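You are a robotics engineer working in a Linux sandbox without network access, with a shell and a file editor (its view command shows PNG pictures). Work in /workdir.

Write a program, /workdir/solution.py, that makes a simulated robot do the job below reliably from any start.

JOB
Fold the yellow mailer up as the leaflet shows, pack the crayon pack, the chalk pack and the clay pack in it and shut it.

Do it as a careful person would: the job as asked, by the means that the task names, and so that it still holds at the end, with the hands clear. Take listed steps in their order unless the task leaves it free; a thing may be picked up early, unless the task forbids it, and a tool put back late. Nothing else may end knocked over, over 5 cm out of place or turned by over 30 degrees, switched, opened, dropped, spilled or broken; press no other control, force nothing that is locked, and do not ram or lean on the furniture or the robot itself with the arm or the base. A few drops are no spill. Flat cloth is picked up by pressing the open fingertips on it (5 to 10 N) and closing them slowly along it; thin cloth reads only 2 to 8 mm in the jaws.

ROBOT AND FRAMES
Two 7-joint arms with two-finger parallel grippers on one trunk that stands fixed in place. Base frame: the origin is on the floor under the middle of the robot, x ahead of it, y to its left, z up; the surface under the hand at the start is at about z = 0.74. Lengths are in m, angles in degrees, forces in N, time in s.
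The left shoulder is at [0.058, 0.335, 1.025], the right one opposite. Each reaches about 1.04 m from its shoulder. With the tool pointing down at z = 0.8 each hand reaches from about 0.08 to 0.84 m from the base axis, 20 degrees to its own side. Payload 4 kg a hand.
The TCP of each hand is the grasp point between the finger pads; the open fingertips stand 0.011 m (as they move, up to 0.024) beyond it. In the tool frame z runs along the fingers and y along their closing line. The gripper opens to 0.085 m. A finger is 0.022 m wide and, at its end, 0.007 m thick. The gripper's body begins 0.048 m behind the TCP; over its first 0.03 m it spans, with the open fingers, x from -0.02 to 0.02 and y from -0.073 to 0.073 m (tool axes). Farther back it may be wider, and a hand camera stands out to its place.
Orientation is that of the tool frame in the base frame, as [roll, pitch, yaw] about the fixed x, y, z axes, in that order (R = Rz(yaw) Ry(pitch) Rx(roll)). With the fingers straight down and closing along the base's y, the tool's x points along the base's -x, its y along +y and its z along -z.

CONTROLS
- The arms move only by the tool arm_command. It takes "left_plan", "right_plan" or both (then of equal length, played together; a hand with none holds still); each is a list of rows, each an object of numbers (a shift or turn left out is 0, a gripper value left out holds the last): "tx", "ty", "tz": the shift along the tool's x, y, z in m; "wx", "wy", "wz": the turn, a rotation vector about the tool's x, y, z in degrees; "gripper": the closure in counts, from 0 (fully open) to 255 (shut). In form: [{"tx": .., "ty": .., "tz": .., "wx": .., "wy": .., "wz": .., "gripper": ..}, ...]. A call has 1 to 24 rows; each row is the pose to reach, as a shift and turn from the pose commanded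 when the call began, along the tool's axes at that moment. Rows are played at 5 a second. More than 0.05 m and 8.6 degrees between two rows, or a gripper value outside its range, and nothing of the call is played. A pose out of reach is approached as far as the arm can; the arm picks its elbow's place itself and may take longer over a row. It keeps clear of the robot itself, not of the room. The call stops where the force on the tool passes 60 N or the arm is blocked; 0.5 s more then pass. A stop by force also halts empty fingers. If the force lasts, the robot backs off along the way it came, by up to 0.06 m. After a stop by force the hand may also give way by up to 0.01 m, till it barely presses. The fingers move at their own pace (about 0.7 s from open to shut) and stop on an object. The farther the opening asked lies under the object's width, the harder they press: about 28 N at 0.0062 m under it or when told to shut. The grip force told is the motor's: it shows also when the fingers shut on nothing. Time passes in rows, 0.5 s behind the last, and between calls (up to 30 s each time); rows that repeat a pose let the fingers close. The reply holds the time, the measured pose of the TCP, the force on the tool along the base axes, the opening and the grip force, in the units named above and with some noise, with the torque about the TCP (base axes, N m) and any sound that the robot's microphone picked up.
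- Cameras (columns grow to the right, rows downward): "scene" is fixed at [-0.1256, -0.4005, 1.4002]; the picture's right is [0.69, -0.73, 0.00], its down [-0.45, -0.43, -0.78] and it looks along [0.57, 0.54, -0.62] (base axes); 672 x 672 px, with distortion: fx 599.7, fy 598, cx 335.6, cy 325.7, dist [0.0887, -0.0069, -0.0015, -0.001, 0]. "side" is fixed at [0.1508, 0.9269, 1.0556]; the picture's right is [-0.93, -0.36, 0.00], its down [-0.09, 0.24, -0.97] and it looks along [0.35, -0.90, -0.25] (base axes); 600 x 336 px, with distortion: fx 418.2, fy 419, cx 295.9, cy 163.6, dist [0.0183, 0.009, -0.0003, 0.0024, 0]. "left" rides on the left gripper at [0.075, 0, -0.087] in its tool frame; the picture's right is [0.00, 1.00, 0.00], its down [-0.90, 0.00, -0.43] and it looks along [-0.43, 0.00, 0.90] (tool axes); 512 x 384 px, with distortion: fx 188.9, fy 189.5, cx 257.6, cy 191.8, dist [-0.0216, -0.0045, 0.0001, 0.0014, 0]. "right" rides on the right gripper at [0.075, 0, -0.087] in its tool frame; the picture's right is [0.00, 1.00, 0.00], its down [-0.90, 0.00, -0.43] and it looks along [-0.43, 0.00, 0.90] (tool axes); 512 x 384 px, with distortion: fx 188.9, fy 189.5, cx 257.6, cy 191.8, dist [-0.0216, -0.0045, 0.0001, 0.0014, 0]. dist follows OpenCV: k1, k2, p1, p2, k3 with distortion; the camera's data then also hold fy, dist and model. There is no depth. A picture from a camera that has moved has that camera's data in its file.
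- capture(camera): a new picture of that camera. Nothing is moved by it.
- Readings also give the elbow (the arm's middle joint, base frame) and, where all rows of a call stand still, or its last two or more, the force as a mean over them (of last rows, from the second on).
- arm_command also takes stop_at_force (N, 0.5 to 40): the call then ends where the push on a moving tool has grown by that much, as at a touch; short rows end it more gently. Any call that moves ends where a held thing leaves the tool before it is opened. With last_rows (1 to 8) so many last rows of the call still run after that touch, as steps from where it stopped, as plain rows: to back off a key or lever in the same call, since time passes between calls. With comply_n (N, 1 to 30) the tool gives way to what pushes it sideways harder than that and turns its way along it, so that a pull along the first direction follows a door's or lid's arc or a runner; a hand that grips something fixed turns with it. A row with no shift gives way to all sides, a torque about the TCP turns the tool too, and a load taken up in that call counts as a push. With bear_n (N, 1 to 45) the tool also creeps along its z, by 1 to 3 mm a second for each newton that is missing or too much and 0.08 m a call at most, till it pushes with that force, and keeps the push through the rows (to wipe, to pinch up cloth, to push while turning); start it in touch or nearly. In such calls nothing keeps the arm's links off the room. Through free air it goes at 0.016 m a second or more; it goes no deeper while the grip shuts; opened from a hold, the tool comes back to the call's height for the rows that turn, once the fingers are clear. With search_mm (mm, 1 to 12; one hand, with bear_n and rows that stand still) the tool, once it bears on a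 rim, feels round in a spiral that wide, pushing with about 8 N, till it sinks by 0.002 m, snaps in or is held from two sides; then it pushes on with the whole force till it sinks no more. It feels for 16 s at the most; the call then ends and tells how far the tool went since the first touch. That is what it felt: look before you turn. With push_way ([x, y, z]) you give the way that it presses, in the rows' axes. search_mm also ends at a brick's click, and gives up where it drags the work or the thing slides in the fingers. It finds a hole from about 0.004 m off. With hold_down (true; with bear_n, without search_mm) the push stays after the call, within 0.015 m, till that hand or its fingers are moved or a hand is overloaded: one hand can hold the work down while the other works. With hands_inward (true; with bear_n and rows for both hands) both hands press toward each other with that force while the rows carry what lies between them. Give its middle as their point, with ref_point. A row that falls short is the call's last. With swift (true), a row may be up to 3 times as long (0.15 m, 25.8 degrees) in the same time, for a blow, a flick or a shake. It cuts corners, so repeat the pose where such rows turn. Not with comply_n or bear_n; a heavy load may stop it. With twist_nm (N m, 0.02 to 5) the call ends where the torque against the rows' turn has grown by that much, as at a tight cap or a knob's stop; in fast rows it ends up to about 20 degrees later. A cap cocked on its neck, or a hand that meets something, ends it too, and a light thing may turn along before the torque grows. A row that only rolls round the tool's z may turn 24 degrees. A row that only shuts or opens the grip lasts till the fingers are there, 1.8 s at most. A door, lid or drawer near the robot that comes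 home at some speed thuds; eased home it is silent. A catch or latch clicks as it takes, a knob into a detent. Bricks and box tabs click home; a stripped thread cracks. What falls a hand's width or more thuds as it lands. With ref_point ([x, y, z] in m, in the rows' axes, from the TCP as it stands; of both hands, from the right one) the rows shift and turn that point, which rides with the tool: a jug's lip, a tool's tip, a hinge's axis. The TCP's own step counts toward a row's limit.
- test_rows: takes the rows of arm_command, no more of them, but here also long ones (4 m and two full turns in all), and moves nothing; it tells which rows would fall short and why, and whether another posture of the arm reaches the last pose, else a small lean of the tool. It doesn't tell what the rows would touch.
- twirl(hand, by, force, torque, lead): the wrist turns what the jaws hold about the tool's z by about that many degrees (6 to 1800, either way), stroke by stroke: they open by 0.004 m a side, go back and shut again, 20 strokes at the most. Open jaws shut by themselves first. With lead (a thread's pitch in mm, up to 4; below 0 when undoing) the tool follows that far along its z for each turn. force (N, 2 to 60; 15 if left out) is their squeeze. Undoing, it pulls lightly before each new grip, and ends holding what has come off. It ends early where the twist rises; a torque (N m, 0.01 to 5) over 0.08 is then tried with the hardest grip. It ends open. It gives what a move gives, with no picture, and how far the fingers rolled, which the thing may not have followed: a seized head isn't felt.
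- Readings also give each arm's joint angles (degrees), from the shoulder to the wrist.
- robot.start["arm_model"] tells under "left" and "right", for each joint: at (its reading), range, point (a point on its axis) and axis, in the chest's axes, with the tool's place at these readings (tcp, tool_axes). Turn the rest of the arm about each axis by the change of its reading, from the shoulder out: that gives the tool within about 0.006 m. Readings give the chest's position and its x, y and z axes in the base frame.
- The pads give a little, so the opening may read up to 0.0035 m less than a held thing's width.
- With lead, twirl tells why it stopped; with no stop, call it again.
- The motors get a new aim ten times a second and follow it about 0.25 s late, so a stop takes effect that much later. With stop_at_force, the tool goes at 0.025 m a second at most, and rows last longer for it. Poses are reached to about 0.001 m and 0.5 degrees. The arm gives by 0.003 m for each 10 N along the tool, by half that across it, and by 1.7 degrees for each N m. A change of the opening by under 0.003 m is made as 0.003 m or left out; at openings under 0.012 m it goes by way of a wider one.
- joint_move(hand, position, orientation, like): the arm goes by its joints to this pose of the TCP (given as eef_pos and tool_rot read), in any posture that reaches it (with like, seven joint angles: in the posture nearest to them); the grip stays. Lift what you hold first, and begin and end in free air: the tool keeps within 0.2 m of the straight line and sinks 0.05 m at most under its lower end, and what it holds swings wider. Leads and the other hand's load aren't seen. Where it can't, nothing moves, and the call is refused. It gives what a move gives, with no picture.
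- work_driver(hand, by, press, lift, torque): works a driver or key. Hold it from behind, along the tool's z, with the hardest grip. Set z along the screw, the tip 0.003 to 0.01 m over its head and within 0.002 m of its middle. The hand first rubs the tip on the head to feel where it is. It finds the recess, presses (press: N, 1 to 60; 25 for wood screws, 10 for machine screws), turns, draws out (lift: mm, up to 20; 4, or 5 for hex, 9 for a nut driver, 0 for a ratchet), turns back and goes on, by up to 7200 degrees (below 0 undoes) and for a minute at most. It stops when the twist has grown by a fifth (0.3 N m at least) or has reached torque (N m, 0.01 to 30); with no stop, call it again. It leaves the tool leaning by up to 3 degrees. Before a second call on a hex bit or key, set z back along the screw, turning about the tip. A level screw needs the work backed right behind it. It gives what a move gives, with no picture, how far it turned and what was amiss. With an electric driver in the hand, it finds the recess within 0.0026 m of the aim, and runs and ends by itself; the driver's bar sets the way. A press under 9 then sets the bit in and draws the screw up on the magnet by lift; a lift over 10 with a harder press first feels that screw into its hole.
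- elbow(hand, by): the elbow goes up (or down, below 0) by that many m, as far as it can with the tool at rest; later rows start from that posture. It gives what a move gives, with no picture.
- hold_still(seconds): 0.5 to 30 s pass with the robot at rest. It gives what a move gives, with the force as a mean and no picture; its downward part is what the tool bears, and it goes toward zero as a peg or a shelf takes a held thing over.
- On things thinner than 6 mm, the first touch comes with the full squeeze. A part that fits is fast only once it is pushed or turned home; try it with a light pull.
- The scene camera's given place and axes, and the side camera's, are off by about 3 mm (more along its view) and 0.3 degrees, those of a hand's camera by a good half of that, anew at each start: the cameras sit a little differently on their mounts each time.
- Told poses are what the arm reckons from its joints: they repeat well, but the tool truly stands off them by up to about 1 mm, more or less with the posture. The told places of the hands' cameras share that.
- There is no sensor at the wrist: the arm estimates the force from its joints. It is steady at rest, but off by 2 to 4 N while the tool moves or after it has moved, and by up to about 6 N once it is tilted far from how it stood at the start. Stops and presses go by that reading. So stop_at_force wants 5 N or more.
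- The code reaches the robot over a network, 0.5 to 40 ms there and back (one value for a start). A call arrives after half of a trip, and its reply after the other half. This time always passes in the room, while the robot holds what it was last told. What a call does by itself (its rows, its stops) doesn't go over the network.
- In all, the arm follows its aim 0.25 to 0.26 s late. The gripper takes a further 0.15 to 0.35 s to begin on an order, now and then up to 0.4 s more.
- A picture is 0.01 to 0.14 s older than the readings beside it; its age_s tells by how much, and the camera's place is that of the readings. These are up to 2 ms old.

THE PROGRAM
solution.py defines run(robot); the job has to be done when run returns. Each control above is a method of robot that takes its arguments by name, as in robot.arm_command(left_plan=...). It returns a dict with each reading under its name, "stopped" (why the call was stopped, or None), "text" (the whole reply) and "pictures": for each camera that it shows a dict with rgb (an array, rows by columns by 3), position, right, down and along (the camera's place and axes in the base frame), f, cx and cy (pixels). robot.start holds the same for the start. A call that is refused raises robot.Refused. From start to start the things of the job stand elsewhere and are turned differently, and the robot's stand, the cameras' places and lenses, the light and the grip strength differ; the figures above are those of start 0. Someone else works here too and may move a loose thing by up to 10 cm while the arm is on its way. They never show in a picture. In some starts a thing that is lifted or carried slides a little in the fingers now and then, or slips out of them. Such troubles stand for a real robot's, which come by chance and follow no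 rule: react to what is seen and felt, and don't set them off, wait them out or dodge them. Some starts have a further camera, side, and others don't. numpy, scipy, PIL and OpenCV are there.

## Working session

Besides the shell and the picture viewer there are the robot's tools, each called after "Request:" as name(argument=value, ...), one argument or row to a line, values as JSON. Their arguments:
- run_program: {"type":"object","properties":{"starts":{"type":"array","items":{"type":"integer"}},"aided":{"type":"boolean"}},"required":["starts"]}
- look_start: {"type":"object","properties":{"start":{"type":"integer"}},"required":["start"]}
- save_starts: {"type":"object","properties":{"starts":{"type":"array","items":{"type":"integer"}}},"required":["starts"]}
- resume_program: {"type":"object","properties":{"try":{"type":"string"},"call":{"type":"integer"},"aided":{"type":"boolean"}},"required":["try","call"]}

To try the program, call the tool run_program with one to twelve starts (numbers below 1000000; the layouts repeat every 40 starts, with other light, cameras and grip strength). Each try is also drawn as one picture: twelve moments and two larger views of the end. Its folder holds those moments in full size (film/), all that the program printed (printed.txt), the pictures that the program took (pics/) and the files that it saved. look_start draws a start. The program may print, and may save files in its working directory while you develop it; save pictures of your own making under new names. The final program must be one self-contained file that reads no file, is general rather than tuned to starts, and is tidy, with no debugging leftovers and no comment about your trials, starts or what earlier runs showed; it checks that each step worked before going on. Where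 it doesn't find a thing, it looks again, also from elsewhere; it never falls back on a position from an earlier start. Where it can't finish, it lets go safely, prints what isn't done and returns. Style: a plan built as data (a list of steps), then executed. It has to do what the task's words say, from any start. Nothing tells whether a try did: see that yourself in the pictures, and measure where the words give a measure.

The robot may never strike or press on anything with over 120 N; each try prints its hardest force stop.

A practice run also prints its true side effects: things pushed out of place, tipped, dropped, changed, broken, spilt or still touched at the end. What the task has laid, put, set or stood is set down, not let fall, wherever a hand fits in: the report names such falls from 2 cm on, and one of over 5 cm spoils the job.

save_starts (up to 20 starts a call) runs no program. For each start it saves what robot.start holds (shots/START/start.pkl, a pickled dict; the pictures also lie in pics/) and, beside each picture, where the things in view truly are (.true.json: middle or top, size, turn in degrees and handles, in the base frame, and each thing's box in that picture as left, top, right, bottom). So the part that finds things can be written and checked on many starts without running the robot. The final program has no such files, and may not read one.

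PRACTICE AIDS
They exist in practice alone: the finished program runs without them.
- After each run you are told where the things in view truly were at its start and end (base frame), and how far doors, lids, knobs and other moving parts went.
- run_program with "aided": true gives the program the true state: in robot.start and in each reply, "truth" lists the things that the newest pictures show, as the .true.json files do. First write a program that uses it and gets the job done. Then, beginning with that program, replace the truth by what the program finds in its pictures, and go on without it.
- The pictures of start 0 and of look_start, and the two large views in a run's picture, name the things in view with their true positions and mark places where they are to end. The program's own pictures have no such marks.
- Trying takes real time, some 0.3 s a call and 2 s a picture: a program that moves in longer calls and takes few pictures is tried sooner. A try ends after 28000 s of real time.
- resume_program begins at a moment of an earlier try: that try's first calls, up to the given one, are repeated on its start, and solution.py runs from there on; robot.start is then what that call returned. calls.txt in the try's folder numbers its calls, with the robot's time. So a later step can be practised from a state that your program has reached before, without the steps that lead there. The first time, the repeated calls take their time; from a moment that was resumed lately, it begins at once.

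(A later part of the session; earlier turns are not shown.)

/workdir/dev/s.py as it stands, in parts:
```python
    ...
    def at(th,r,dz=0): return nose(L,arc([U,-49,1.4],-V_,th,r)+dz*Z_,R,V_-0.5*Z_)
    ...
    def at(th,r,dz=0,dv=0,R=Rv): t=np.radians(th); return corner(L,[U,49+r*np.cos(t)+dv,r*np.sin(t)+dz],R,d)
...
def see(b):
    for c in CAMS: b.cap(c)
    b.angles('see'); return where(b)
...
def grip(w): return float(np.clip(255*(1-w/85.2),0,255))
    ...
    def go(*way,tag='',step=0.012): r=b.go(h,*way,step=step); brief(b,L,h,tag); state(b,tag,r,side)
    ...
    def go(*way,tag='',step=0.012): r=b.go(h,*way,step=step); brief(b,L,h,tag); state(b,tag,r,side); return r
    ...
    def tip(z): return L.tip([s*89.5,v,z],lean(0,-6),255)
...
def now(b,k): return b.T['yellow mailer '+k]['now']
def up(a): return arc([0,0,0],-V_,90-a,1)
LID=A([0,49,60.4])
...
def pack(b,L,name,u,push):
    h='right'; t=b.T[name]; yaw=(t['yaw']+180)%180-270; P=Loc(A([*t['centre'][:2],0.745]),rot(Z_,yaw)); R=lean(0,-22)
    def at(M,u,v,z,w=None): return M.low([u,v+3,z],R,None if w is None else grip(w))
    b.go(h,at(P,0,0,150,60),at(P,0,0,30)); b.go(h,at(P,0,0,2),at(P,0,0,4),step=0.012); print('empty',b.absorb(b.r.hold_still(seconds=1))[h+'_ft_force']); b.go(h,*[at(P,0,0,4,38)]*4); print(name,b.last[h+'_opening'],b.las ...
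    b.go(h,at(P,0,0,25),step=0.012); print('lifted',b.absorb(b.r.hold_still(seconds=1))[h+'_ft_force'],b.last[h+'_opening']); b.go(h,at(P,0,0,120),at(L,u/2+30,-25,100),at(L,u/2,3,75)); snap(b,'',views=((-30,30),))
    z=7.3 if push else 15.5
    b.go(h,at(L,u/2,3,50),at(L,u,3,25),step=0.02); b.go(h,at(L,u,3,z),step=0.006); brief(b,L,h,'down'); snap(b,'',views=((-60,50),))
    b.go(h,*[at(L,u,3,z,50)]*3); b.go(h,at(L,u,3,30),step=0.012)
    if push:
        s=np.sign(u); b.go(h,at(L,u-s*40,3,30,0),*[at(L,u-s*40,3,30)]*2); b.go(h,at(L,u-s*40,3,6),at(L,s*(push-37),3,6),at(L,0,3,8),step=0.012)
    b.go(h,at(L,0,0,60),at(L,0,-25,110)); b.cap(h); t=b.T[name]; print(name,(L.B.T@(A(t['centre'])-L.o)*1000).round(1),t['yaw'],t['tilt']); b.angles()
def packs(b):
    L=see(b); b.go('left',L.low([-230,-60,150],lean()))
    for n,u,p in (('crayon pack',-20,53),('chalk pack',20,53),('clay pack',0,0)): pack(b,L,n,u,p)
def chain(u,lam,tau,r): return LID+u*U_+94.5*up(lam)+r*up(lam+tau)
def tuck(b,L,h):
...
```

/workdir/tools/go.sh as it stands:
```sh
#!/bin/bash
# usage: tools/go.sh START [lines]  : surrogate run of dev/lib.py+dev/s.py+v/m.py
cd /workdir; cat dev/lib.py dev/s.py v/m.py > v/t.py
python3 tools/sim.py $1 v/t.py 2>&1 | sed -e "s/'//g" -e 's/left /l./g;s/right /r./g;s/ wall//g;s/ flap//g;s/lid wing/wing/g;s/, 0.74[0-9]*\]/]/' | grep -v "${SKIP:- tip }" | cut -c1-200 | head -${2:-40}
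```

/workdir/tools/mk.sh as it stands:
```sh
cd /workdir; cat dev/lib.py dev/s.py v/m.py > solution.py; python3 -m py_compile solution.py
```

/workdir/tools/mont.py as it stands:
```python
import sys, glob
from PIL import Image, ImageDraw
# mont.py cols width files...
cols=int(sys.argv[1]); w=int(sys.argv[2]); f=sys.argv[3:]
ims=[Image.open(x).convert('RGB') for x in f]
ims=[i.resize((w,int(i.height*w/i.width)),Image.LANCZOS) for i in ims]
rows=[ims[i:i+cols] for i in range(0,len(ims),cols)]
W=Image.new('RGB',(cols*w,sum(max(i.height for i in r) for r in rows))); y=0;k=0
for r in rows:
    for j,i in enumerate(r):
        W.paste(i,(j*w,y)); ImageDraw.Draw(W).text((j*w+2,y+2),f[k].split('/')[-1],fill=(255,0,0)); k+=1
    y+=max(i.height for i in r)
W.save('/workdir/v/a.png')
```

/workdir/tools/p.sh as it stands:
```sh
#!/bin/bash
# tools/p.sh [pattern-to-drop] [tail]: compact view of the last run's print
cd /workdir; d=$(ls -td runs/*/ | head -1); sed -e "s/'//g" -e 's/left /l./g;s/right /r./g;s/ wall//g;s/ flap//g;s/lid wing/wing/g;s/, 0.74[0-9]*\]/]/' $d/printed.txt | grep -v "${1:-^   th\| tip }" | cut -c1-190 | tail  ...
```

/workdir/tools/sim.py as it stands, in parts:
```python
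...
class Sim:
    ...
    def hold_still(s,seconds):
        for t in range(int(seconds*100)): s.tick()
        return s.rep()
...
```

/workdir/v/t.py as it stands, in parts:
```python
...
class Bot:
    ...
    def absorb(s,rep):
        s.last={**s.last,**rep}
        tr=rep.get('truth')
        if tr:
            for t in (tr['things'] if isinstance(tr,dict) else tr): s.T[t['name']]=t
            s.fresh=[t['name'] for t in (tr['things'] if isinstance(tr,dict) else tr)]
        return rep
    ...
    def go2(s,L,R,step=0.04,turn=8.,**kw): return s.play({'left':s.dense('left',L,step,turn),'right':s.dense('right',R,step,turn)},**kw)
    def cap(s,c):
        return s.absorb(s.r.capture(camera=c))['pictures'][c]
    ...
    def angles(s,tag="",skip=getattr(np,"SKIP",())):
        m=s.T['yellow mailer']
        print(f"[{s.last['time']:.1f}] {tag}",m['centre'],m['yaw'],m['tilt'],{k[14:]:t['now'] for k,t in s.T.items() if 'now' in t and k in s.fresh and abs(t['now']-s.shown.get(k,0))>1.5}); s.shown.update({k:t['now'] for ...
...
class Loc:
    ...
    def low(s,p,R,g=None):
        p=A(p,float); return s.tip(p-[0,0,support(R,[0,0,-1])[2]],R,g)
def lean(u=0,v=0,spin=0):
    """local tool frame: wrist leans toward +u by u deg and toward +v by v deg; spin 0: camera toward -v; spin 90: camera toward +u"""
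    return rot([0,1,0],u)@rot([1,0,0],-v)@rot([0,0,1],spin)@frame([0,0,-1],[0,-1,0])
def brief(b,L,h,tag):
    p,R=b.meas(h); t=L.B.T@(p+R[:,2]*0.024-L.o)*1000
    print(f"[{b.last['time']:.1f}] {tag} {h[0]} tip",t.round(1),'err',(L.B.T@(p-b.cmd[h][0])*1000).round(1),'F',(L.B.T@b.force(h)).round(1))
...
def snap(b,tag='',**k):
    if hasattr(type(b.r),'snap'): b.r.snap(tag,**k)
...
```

```bash
cd /workdir; grep -n "423\.[0-9]" runs/053_start34/calls.txt
python3 - <<'E'
s=open('dev/s.py').read()
s=s.replace("b.go(h,at(P,0,0,120),at(L,u/2+30,-25,100),at(L,u/2,3,75))","b.go(h,at(P,0,0,110),at(L,170,-70,105),at(L,u/2,-70,95),at(L,u/2,0,80))")
s=s.replace("b.go(h,at(L,u/2,3,50),at(L,u,3,25),step=0.02); b.go(h,at(L,u,3,z),step=0.006)","b.go(h,at(L,u/2,0,50),at(L,u,0,25),step=0.02); b.go(h,at(L,u,0,z),step=0.006)")
s=s.replace("at(L,u,3,z,50)","at(L,u,0,z,50)").replace("at(L,u,3,30)","at(L,u,0,30)").replace("u-s*40,3,","u-s*40,0,").replace("(push-37),3,6),at(L,0,3,8)","(push-37),0,6),at(L,0,0,8)")
s=s.replace("b.go(h,at(L,0,0,60),at(L,0,-25,110)); b.cap(h)","b.go(h,at(L,0,0,70),at(L,0,-70,100)); b.cap(h); b.go(h,at(L,170,-70,110))")
s=s.replace("print('empty',b.absorb(b.r.hold_still(seconds=1))[h+'_ft_force']);","").replace("print('lifted',b.absorb(b.r.hold_still(seconds=1))[h+'_ft_force'],b.last[h+'_opening']);","")
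open('dev/s.py','w').write(s)
E
cat > v/m.py <<'E'
CAMS=('scene','right')
def run(robot):
    b=Bot(robot); L=see(b); b.go('right',L.low([0,-70,130],lean(0,-15)),L.low([170,-70,130],lean(0,-22))); packs(b)
    L=see(b); b.go2([L.low([-200,-20,230],lean(),255)],[L.low([160,-60,260],lean(),255),L.low([30,-60,260],lean(),255)]); see(b); tuck(b,L,'right'); b.go('right',L.low([150,-50,230],lean(15,0))); see(b)
E
bash tools/mk.sh
```

```text
308:308 423.2 s arm_command
309:309 423.2 s capture
310:310 423.2 s capture
```

Request:
resume_program(
  try="053_start34",
  call=310,
  aided=true,
)

```text
start 34: the program ran to its end; ended at 520 s after 63 calls; force stops 0; side effects: none; picture: runs/054_start34/film.png
truly, at the start (base frame, m): yellow mailer middle [0.352, 0.158, 0.741], turned -92.0 degrees; crayon pack middle [0.34, -0.212, 0.753], turned -85.0 degrees; yellow mailer inside top [0.356, 0.158, 0.743], turned -92.0 degrees; chalk pack middle [0.42, -0.211, 0.753], turned -94.0 degrees; clay pack middle [0.5, -0.21, 0.753], turned -86.0 degrees; yellow mailer lid middle [0.507, 0.152, 0.741], turned to -0.0 degrees (shut 90.0, open 0.0); yellow mailer tuck flap middle [0.58, 0.149, 0.741], turned to -0.0 degrees (shut 90.0, open 0.0); yellow mailer left lid wing middle [0.511, 0.255, 0.741], turned to 0.0 degrees (shut 90.0, open 0.0); yellow mailer back wall middle [0.43, 0.155, 0.741], turned to -0.0 degrees (shut 90.0, open 0.0); yellow mailer right lid wing middle [0.503, 0.049, 0.741], turned to 0.0 degrees (shut 90.0, open 0.0); yellow mailer left back ear middle [0.433, 0.266, 0.741], turned to 0.0 degrees (shut 90.0, open 0.0); art goods tray middle [0.42, -0.211, 0.747], turned -89.0 degrees; mailer leaflet middle [0.758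, 0.158, 0.873], turned -86.0 degrees; yellow mailer right back ear middle [0.425, 0.044, 0.741], turned to 0.0 degrees (shut 90.0, open 0.0); green plug middle [0.527, -0.377, 0.746], turned -90.0 degrees; yellow mailer left outer wall middle [0.356, 0.281, 0.741], turned to -0.0 degrees (shut 90.0, open 0.0)
truly, at the end (base frame, m): yellow mailer middle [0.426, 0.222, 0.741], turned -94.0 degrees; crayon pack middle [0.43, 0.275, 0.751], turned -8.0 degrees; yellow mailer inside top [0.43, 0.222, 0.743], turned -94.0 degrees; chalk pack middle [0.427, 0.17, 0.751], turned 3.0 degrees; clay pack middle [0.428, 0.223, 0.751], turned -4.0 degrees; yellow mailer right lid wing middle [0.445, 0.138, 0.847], turned to 90.0 degrees (shut 90.0, open 0.0); yellow mailer tuck flap middle [0.45, 0.22, 0.908], turned to 58.2 degrees (shut 90.0, open 0.0); yellow mailer left lid wing middle [0.458, 0.302, 0.847], turned to 90.4 degrees (shut 90.0, open 0.0); yellow mailer right wall top middle [0.419, 0.132, 0.8], turned to 94.5 degrees (shut 90.0, open 0.0); yellow mailer left wall top middle [0.433, 0.312, 0.8], turned to 94.2 degrees (shut 90.0, open 0.0); yellow mailer lid middle [0.473, 0.218, 0.848], turned to 0.4 degrees (shut 90.0, open 0.0); yellow mailer right outer wall middle [0.419, 0.129, 0.771], turned to 89.6 degrees (shut 90.0, open 0.0); yellow mailer right inner wall middle [0.419, 0.136, 0.771], turned to 84.8 degrees (shut 90.0, open 0.0); yellow mailer left outer wall middle [0.433, 0.315, 0.771], turned to 89.6 degrees (shut 90.0, open 0.0); yellow mailer left inner wall middle [0.433, 0.308, 0.771], turned to 85.1 degrees (shut 90.0, open 0.0); yellow mailer front wall middle [0.377, 0.226, 0.771], turned to 89.5 degrees (shut 90.0, open 0.0)
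truly, parts that move: yellow mailer lid turns from 90 (shut) to 0 (open) degrees: -0 at the start, -12.6 to 10.8 on the way, 0.4 at the end; yellow mailer tuck flap turns from 90 (shut) to 0 (open) degrees: -0 at the start, -0 to 117 on the way, 58.2 at the end; yellow mailer left lid wing turns from 90 (shut) to 0 (open) degrees: 0 at the start, 0 to 172 on the way, 90.4 at the end; yellow mailer back wall turns from 90 (shut) to 0 (open) degrees: -0 at the start, -0 to 91.3 on the way, 90.8 at the end; yellow mailer right lid wing turns from 90 (shut) to 0 (open) degrees: 0 at the start, 0 to 172 on the way, 90 at the end; yellow mailer left back ear turns from 90 (shut) to 0 (open) degrees: 0 at the start, 0 to 0 on the way, 0 at the end; yellow mailer right back ear turns from 90 (shut) to 0 (open) degrees: 0 at the start, 0 to 0 on the way, 0 at the end; yellow mailer left outer wall turns from 90 (shut) to 0 (open) degrees: -0 at the start, -0 to 89.6 on the way, 89.6 at the end
[423.2] see [0.426, 0.222, 0.741] -94.0 0 {'left lid wing': 90.4, 'tuck flap': 19.2, 'right lid wing': 90.0, 'left wall top': 94.2, 'right wall top': 94.5, 'left outer wall': 89.5, 'left inner wall': 85.1, 'front wall': 89.5, 'right inner wall': 84.7, 'right outer wall': 89.5}
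[426.1] see [0.426, 0.222, 0.741] -94.0 0 {}
crayon pack 0.0416 15.7
[443.7] down r tip [-20.4   3.8  10.9] err [-0.3  0.8 -0.5] F [-0.3 -1.   1.3]
crayon pack [-47.   -0.2  11. ] -6.0 0
[454.2]  [0.426, 0.222, 0.741] -94.0 0 {}
chalk pack 0.042 16.2
[470.6] down r tip [20.   5.  11.9] err [0.1 2.  0.5] F [ 0.3 -1.   0.5]
chalk pack [48.   4.4 11. ] 1.0 0
[480.5]  [0.426, 0.222, 0.741] -94.0 0 {}
clay pack 0.0416 15.3
[496.8] down r tip [-0.4  4.6 19.5] err [-0.4  1.5 -0.2] F [ 0.7 -0.4  0.8]
clay pack [-1.  2. 11.] -4.0 0
[503.7]  [0.426, 0.222, 0.741] -94.0 0 {}
[503.7] see [0.426, 0.222, 0.741] -94.0 0 {}
[506.6] see [0.426, 0.222, 0.741] -94.0 0 {}
[510.6] touch r tip [ -1.1  21.6 200.6] err [-0.9 -0.3  3.2] F [-0.4 -2.   6.9]
[510.6]  [0.426, 0.222, 0.741] -94.0 0 {'tuck flap': 31.4, 'back wall': 89.2}
[512.4] 45 r tip [ -1.5 -17.3 179.5] err [-1.2 -0.3  2.9] F [ 1.2 -0.9  4.7]
[512.4]  [0.426, 0.222, 0.741] -94.0 0 {'tuck flap': 49.6, 'lid': 10.8}
[514.1] 75 r tip [ -1.3 -25.7 152. ] err [-1.1 -0.2  0.9] F [-0.3 -3.8  3.6]
[514.1]  [0.426, 0.222, 0.741] -94.0 0 {'tuck flap': 80.2, 'back wall': 90.8}
[515.9] 110 r tip [ -1.  -16.2 120.3] err [-1.   0.6  0.5] F [ 0.3 -1.2  3.7]
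[515.9]  [0.426, 0.222, 0.741] -94.0 0 {'tuck flap': 117.0}
[518.6] released [0.426, 0.222, 0.741] -94.0 0 {'tuck flap': 58.2, 'lid': 0.4}
[520.1] see [0.426, 0.222, 0.741] -94.0 0 {}
```

```bash
cd /workdir; tools/p.sh '^   th' 90 | head -22 | cut -c1-150; ls runs/054_start34/pics | head -40
```

```text
[423.2] see [0.426, 0.222] -94.0 0 {l.wing: 90.4, tuck: 19.2, r.wing: 90.0, l.wall top: 94.2, r.wall top: 94.5, l.outer: 89.5, l.inner: 85.1, front: 8
[426.1] see [0.426, 0.222] -94.0 0 {}
crayon pack 0.0416 15.7
[443.7] down r tip [-20.4   3.8  10.9] err [-0.3  0.8 -0.5] F [-0.3 -1.   1.3]
crayon pack [-47.   -0.2  11. ] -6.0 0
[454.2]  [0.426, 0.222] -94.0 0 {}
chalk pack 0.042 16.2
[470.6] down r tip [20.   5.  11.9] err [0.1 2.  0.5] F [ 0.3 -1.   0.5]
chalk pack [48.   4.4 11. ] 1.0 0
[480.5]  [0.426, 0.222] -94.0 0 {}
clay pack 0.0416 15.3
[496.8] down r tip [-0.4  4.6 19.5] err [-0.4  1.5 -0.2] F [ 0.7 -0.4  0.8]
clay pack [-1.  2. 11.] -4.0 0
[503.7]  [0.426, 0.222] -94.0 0 {}
[503.7] see [0.426, 0.222] -94.0 0 {}
[506.6] see [0.426, 0.222] -94.0 0 {}
[510.6] touch r tip [ -1.1  21.6 200.6] err [-0.9 -0.3  3.2] F [-0.4 -2.   6.9]
[510.6]  [0.426, 0.222] -94.0 0 {tuck: 31.4, back: 89.2}
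[512.4] 45 r tip [ -1.5 -17.3 179.5] err [-1.2 -0.3  2.9] F [ 1.2 -0.9  4.7]
[512.4]  [0.426, 0.222] -94.0 0 {tuck: 49.6, lid: 10.8}
[514.1] 75 r tip [ -1.3 -25.7 152. ] err [-1.1 -0.2  0.9] F [-0.3 -3.8  3.6]
[514.1]  [0.426, 0.222] -94.0 0 {tuck: 80.2, back: 90.8}
359_right.json
359_right.png
360_scene.json
360_scene.png
361_right.json
361_right.png
363_scene.json
363_scene.png
364_right.json
364_right.png
380_right.json
380_right.png
396_right.json
396_right.png
410_right.json
410_right.png
412_scene.json
412_scene.png
413_right.json
413_right.png
415_scene.json
415_scene.png
416_right.json
416_right.png
424_scene.json
424_scene.png
425_right.json
425_right.png
```

```bash
cd /workdir
tail -3 runs/054_start34/calls.txt; python3 tools/mont.py 3 500 runs/054_start34/pics/410_right.png runs/054_start34/pics/416_right.png runs/054_start34/pics/425_right.png; tail -c 3500 dev/s.py
```

```text
371 520.1 s arm_command
372 520.2 s capture
373 520.2 s capture
),))
    b.go(h,*[at(L,u,0,z,50)]*3); b.go(h,at(L,u,0,30),step=0.012)
    if push:
        s=np.sign(u); b.go(h,at(L,u-s*40,0,30,0),*[at(L,u-s*40,0,30)]*2); b.go(h,at(L,u-s*40,0,6),at(L,s*(push-37),0,6),at(L,0,0,8),step=0.012)
    b.go(h,at(L,0,0,70),at(L,0,-70,100)); b.cap(h); b.go(h,at(L,170,-70,110)); t=b.T[name]; print(name,(L.B.T@(A(t['centre'])-L.o)*1000).round(1),t['yaw'],t['tilt']); b.angles()
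def packs(b):
    L=see(b); b.go('left',L.low([-230,-60,150],lean()))
    for n,u,p in (('crayon pack',-20,53),('chalk pack',20,53),('clay pack',0,0)): pack(b,L,n,u,p)
def chain(u,lam,tau,r): return LID+u*U_+94.5*up(lam)+r*up(lam+tau)
def tuck(b,L,h):
    lam0=now(b,'back wall')+now(b,'lid')-90; t0=now(b,'tuck flap'); V=dict(views=((0,0),),at=(0,0,50),hide=('right lid wing','right outer wall','right inner wall','right front ear','right back ear'))
    def at(tau,F,off=0,lam=None):
        if lam is None: lam=np.interp(tau,[t0,t0+12],[lam0+6*(F>0),13])
        R=lean(0,-np.interp(tau,[20,60,110],[5,14,32])); d=-up(lam)
        return L.tip(chain(0,lam,tau,54)-off*R[:,2]+0.5*F*d,R,255)
    b.go(h,at(t0,0,50),at(t0,0,8)); b.go(h,at(t0,0,0),at(t0,8,lam=lam0+1),at(t0,14),step=0.004); brief(b,L,h,'touch'); b.angles()
    def F(t): return min(22,6.5/np.sin(np.radians(t)))
    for a,c in ((t0,45),(45,75),(75,110)):
        b.go(h,*[at(t,F(t)) for t in np.linspace(a,c,7)[1:]]); brief(b,L,h,c); b.angles(); snap(b,c,**V)
    b.go(h,*[at(t,0,lam=(t-45)/5) for t in range(100,44,-11)],at(45,0,30,0)); b.angles('released')
def shut(b,L):
    V=dict(views=((0,0),),at=(0,0,50),hide=('right lid wing','right outer wall','right inner wall','right front ear','right back ear'))
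    lam0=now(b,'back wall')+now(b,'lid')-90; t0=now(b,'tuck flap'); RB=lean(-28,16)
    def B(lam,P,N=0,off=0):
        p=chain(-12,lam,0,0)+(0.7+off)*Z_-support(RB,-Z_,(0,7))
        return L.tip(p+give(RB,-P*up(lam)+N*up(lam+90)),RB,255)
    def Ap(lam,tau,r,F,lv=None):
        a=lam+tau; R=lean(28,np.interp(a,[70,130,170],[0,-22,-35]) if lv is None else lv); d=up(a+90)
        return L.tip(chain(14,lam,tau,r)-d*(reach(R,d)+1.4)+give(R,F*d),R,255)
    def both(lam,tau,r,M,lv=None):
        F=M/r; P=np.interp(lam,[14,30,50,66],[24,11,5,3])
        return B(lam,P,(350-F*(r+94.5*np.cos(np.radians(tau))))/94.5),Ap(lam,tau,r,F,lv)
    def go(way,tag,**k): b.go2(*zip(*way),**k); brief(b,L,'left',tag); brief(b,L,'right',tag); b.angles(); snap(b,tag,**V)
    lam=14
    b.go2([B(lam0,0,0,60),B(lam0,0,0,14)],[L.tip([90,-60,220],lean(28,0),255),Ap(lam,t0,46,-50)])
    b.go('left',B(lam0,0),B(lam0,12),B(lam,24,3.7),step=0.004); brief(b,L,'left','corner'); b.angles()
    go([both(lam,t,44,np.interp(t,[60,110],[0,330])) for t in range(60,121,10)],120)
    go([both(lam,t,44,330) for t in (130,140,150,158)],158)
    def lv(l): return np.interp(l,[14,50],[-22,-8])
    go([both(lam,t,44,(t-80)*4) for t in (145,130,115,100,85)]+[both(lam,85,33,0,lv(lam)),both(lam,100,33,80,lv(lam)),both(lam,116,33,150,lv(lam))],116)
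    for a,c in ((lam,30),(30,50),(50,66)): go([both(l,116,33,150,lv(l)) for l in np.linspace(a,c,7)[1:]],c)
    go([(B(66,1,4),Ap(66,116,33,0,-8)),(B(67,1,4),Ap(66,105,30,0,-8)),(B(68,0,4),Ap(66,85,28,0,-8)),(B(72,0,4),L.tip([50,-80,90],lean(28,-8)))],'in')
    for l,n in ((80,7),(88,12),(90,25)): b.go('left',*[B(l,0,n)]*2,step=0.004); brief(b,L,'left',l); b.angles(); snap(b,l,**V); print(b.clicks)
    b.go('left',B(90,0,0),B(90,0,0,10),step=0.005); b.go('left',B(90,0,0,100)); b.angles('end')
```

View /workdir/v/a.png

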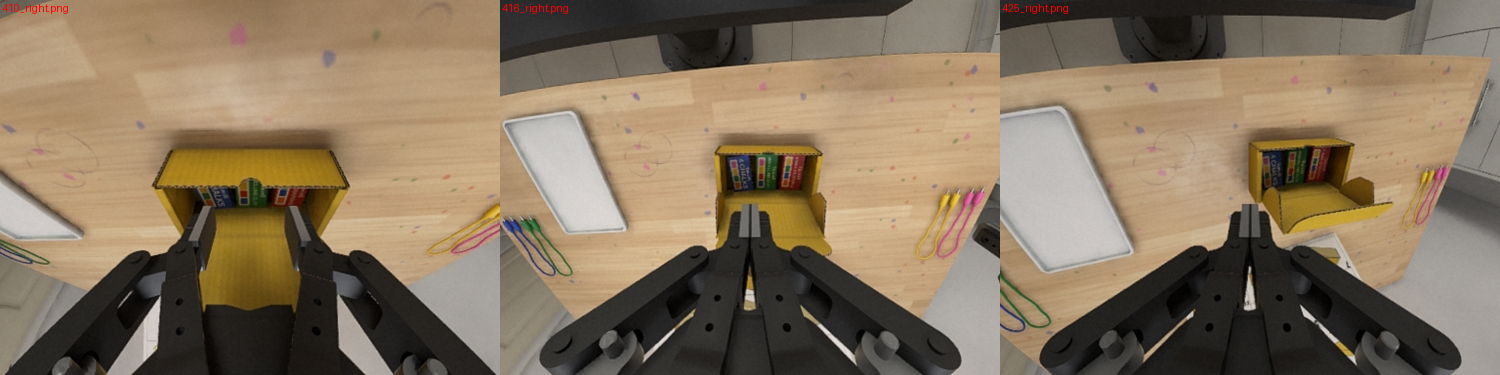

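```bash
cd /workdir; python3 - <<'E'
s=open('dev/s.py').read()
a=s.index("def shut(b,L):")
new='''def jaws(L,p,R,w,g=None): return L.tip(p,R,grip(w if g is None else g),-33+np.sqrt(57.5**2-(w/2-5.7)**2))
def shut(b,L,h='right'):
    V=dict(views=((0,0),),at=(0,0,50),hide=('right lid wing','right outer wall','right inner wall','right front ear','right back ear'))
    lam0=now(b,'back wall')+now(b,'lid')-90; t0=now(b,'tuck flap'); S=30; TAU=122
    W=2*S*np.cos(np.radians(TAU/2))+2.8*np.sin(np.radians(TAU/2))
    def on_tuck(lam,tau,lv,w,deep=0):
        R=lean(0,lv,-90); return jaws(L,chain(0,lam,tau,S)-1.4*up(lam+tau+90)+w/2*up(-90-lv)+deep*R[:,2],R,w)
    def on_lid(lam,lv,w,deep=0):
        R=lean(0,lv,-90); return jaws(L,LID+(94.5-S)*up(lam)-1.4*up(lam+90)-w/2*up(-90-lv)+deep*R[:,2],R,w)
    def go(*way,tag='',step=0.02): r=b.go(h,*way,step=step); brief(b,L,h,tag); b.angles(str(round(b.last[h+'_opening']*1000,1))+' '+str(b.clicks)); snap(b,tag,**V)
    b.go(h,on_tuck(lam0,t0,20,66,-70)); go(on_tuck(lam0,t0,20,66,-6),tag='near')
    go(*[on_tuck(lam0+(10-lam0)*k,t0+(TAU-t0)*k,20,66+(W-66)*k**2,2.5*k) for k in np.linspace(0,1,11)],on_tuck(10,TAU,20,W,2.5),tag='V')
    for a,c in ((10,45),(45,56),(56,66)): go(*[on_lid(l,90-TAU/2-l,W,2.5) for l in np.arange(c,a,-3.5)[::-1]],tag=c)
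    go(*[on_lid(66,-36,w,2.5) for w in (38,44,50,56,56,56)],tag='open')
    go(*[on_lid(l,-36,56,2.5) for l in (70,74,78,82,86,88,88)],tag=88)
    go(*[on_lid(l,-36,56) for l in (84,80,76,72,68,64)],on_lid(64,-36,56,-60),tag='off')
    def top(z): return L.tip([0,-32,z],lean(0,-8,-90),255)
    b.go(h,top(140),top(110))
    for z in (75,64,56,48,40): go(*[top(z)]*2,tag=z,step=0.005)
    go(top(62),top(75),top(120),tag='end',step=0.01)
'''
open('dev/s.py','w').write(s[:a]+new)
E
cat > v/m.py <<'E'
CAMS=('scene',)
SIM=dict(box=(0.427,0.223,-95),fold={'wall':90,'ear':90,'top':90,'tuck flap':58,'wing':90},stiff=0.75)
def run(robot):
    b=Bot(robot); L=see(b); b.go2([L.low([-260,-60,200],lean(),255)],[L.low([150,-50,250],lean(15,0),255)]); shut(b,see(b)); b.cap('right'); see(b)
E
SKIP='CLICK\| r.tip' tools/go.sh 34 70 | cut -c1-150 | tail -n +3; bash tools/mk.sh
```

```text
   ## call 4 [r.UNREACHABLE j4] {}
   ## call 5 [r.UNREACHABLE j4] {}
[6.1] 66.0 0 [0.427, 0.223] -95.0 0.0 {}
   ## call 6 [r.UNREACHABLE j4] {}
[8.8] 32.1 0 [0.4269, 0.223] -95.0 0.0 {lid: 9.1, tuck: 119.7}
   ## call 7 [r.UNREACHABLE j4, r.near limit j6] {}
[11.1] 32.1 0 [0.4295, 0.2228] -95.0 0.0 {lid: 45.2}
[12.2] 32.1 0 [0.4301, 0.2227] -95.0 0.0 {lid: 56.2}
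[13.1] 32.2 0 [0.4308, 0.2227] -95.0 0.0 {lid: 65.9}
[14.6] 56.3 0 [0.4364, 0.2222] -95.0 0.0 {front: 86.1, tuck: 102.2}
[16.3] 56.2 0 [0.4358, 0.2223] -95.0 0.0 {lid: 87.0, tuck: 91.7}
[18.4] 56.0 0 [0.4357, 0.2223] -95.0 0.0 {}
[21.6] -0.9 0 [0.436, 0.2223] -95.0 0.0 {}
[22.7] -0.9 0 [0.436, 0.2223] -95.0 0.0 {}
[23.6] -0.9 0 [0.436, 0.2223] -95.0 0.0 {lid: 91.1, tuck: 88.1}
[24.5] -0.9 0 [0.436, 0.2223] -95.0 0.0 {}
[25.4] -0.9 0 [0.436, 0.2223] -95.0 0.0 {}
[27.7] -0.9 0 [0.4362, 0.2223] -95.0 0.0 {}
[27.7] see [0.4362, 0.2223] -95.0 0.0 {}
sim 21 calls 28 s; real 6 hardest 58
```

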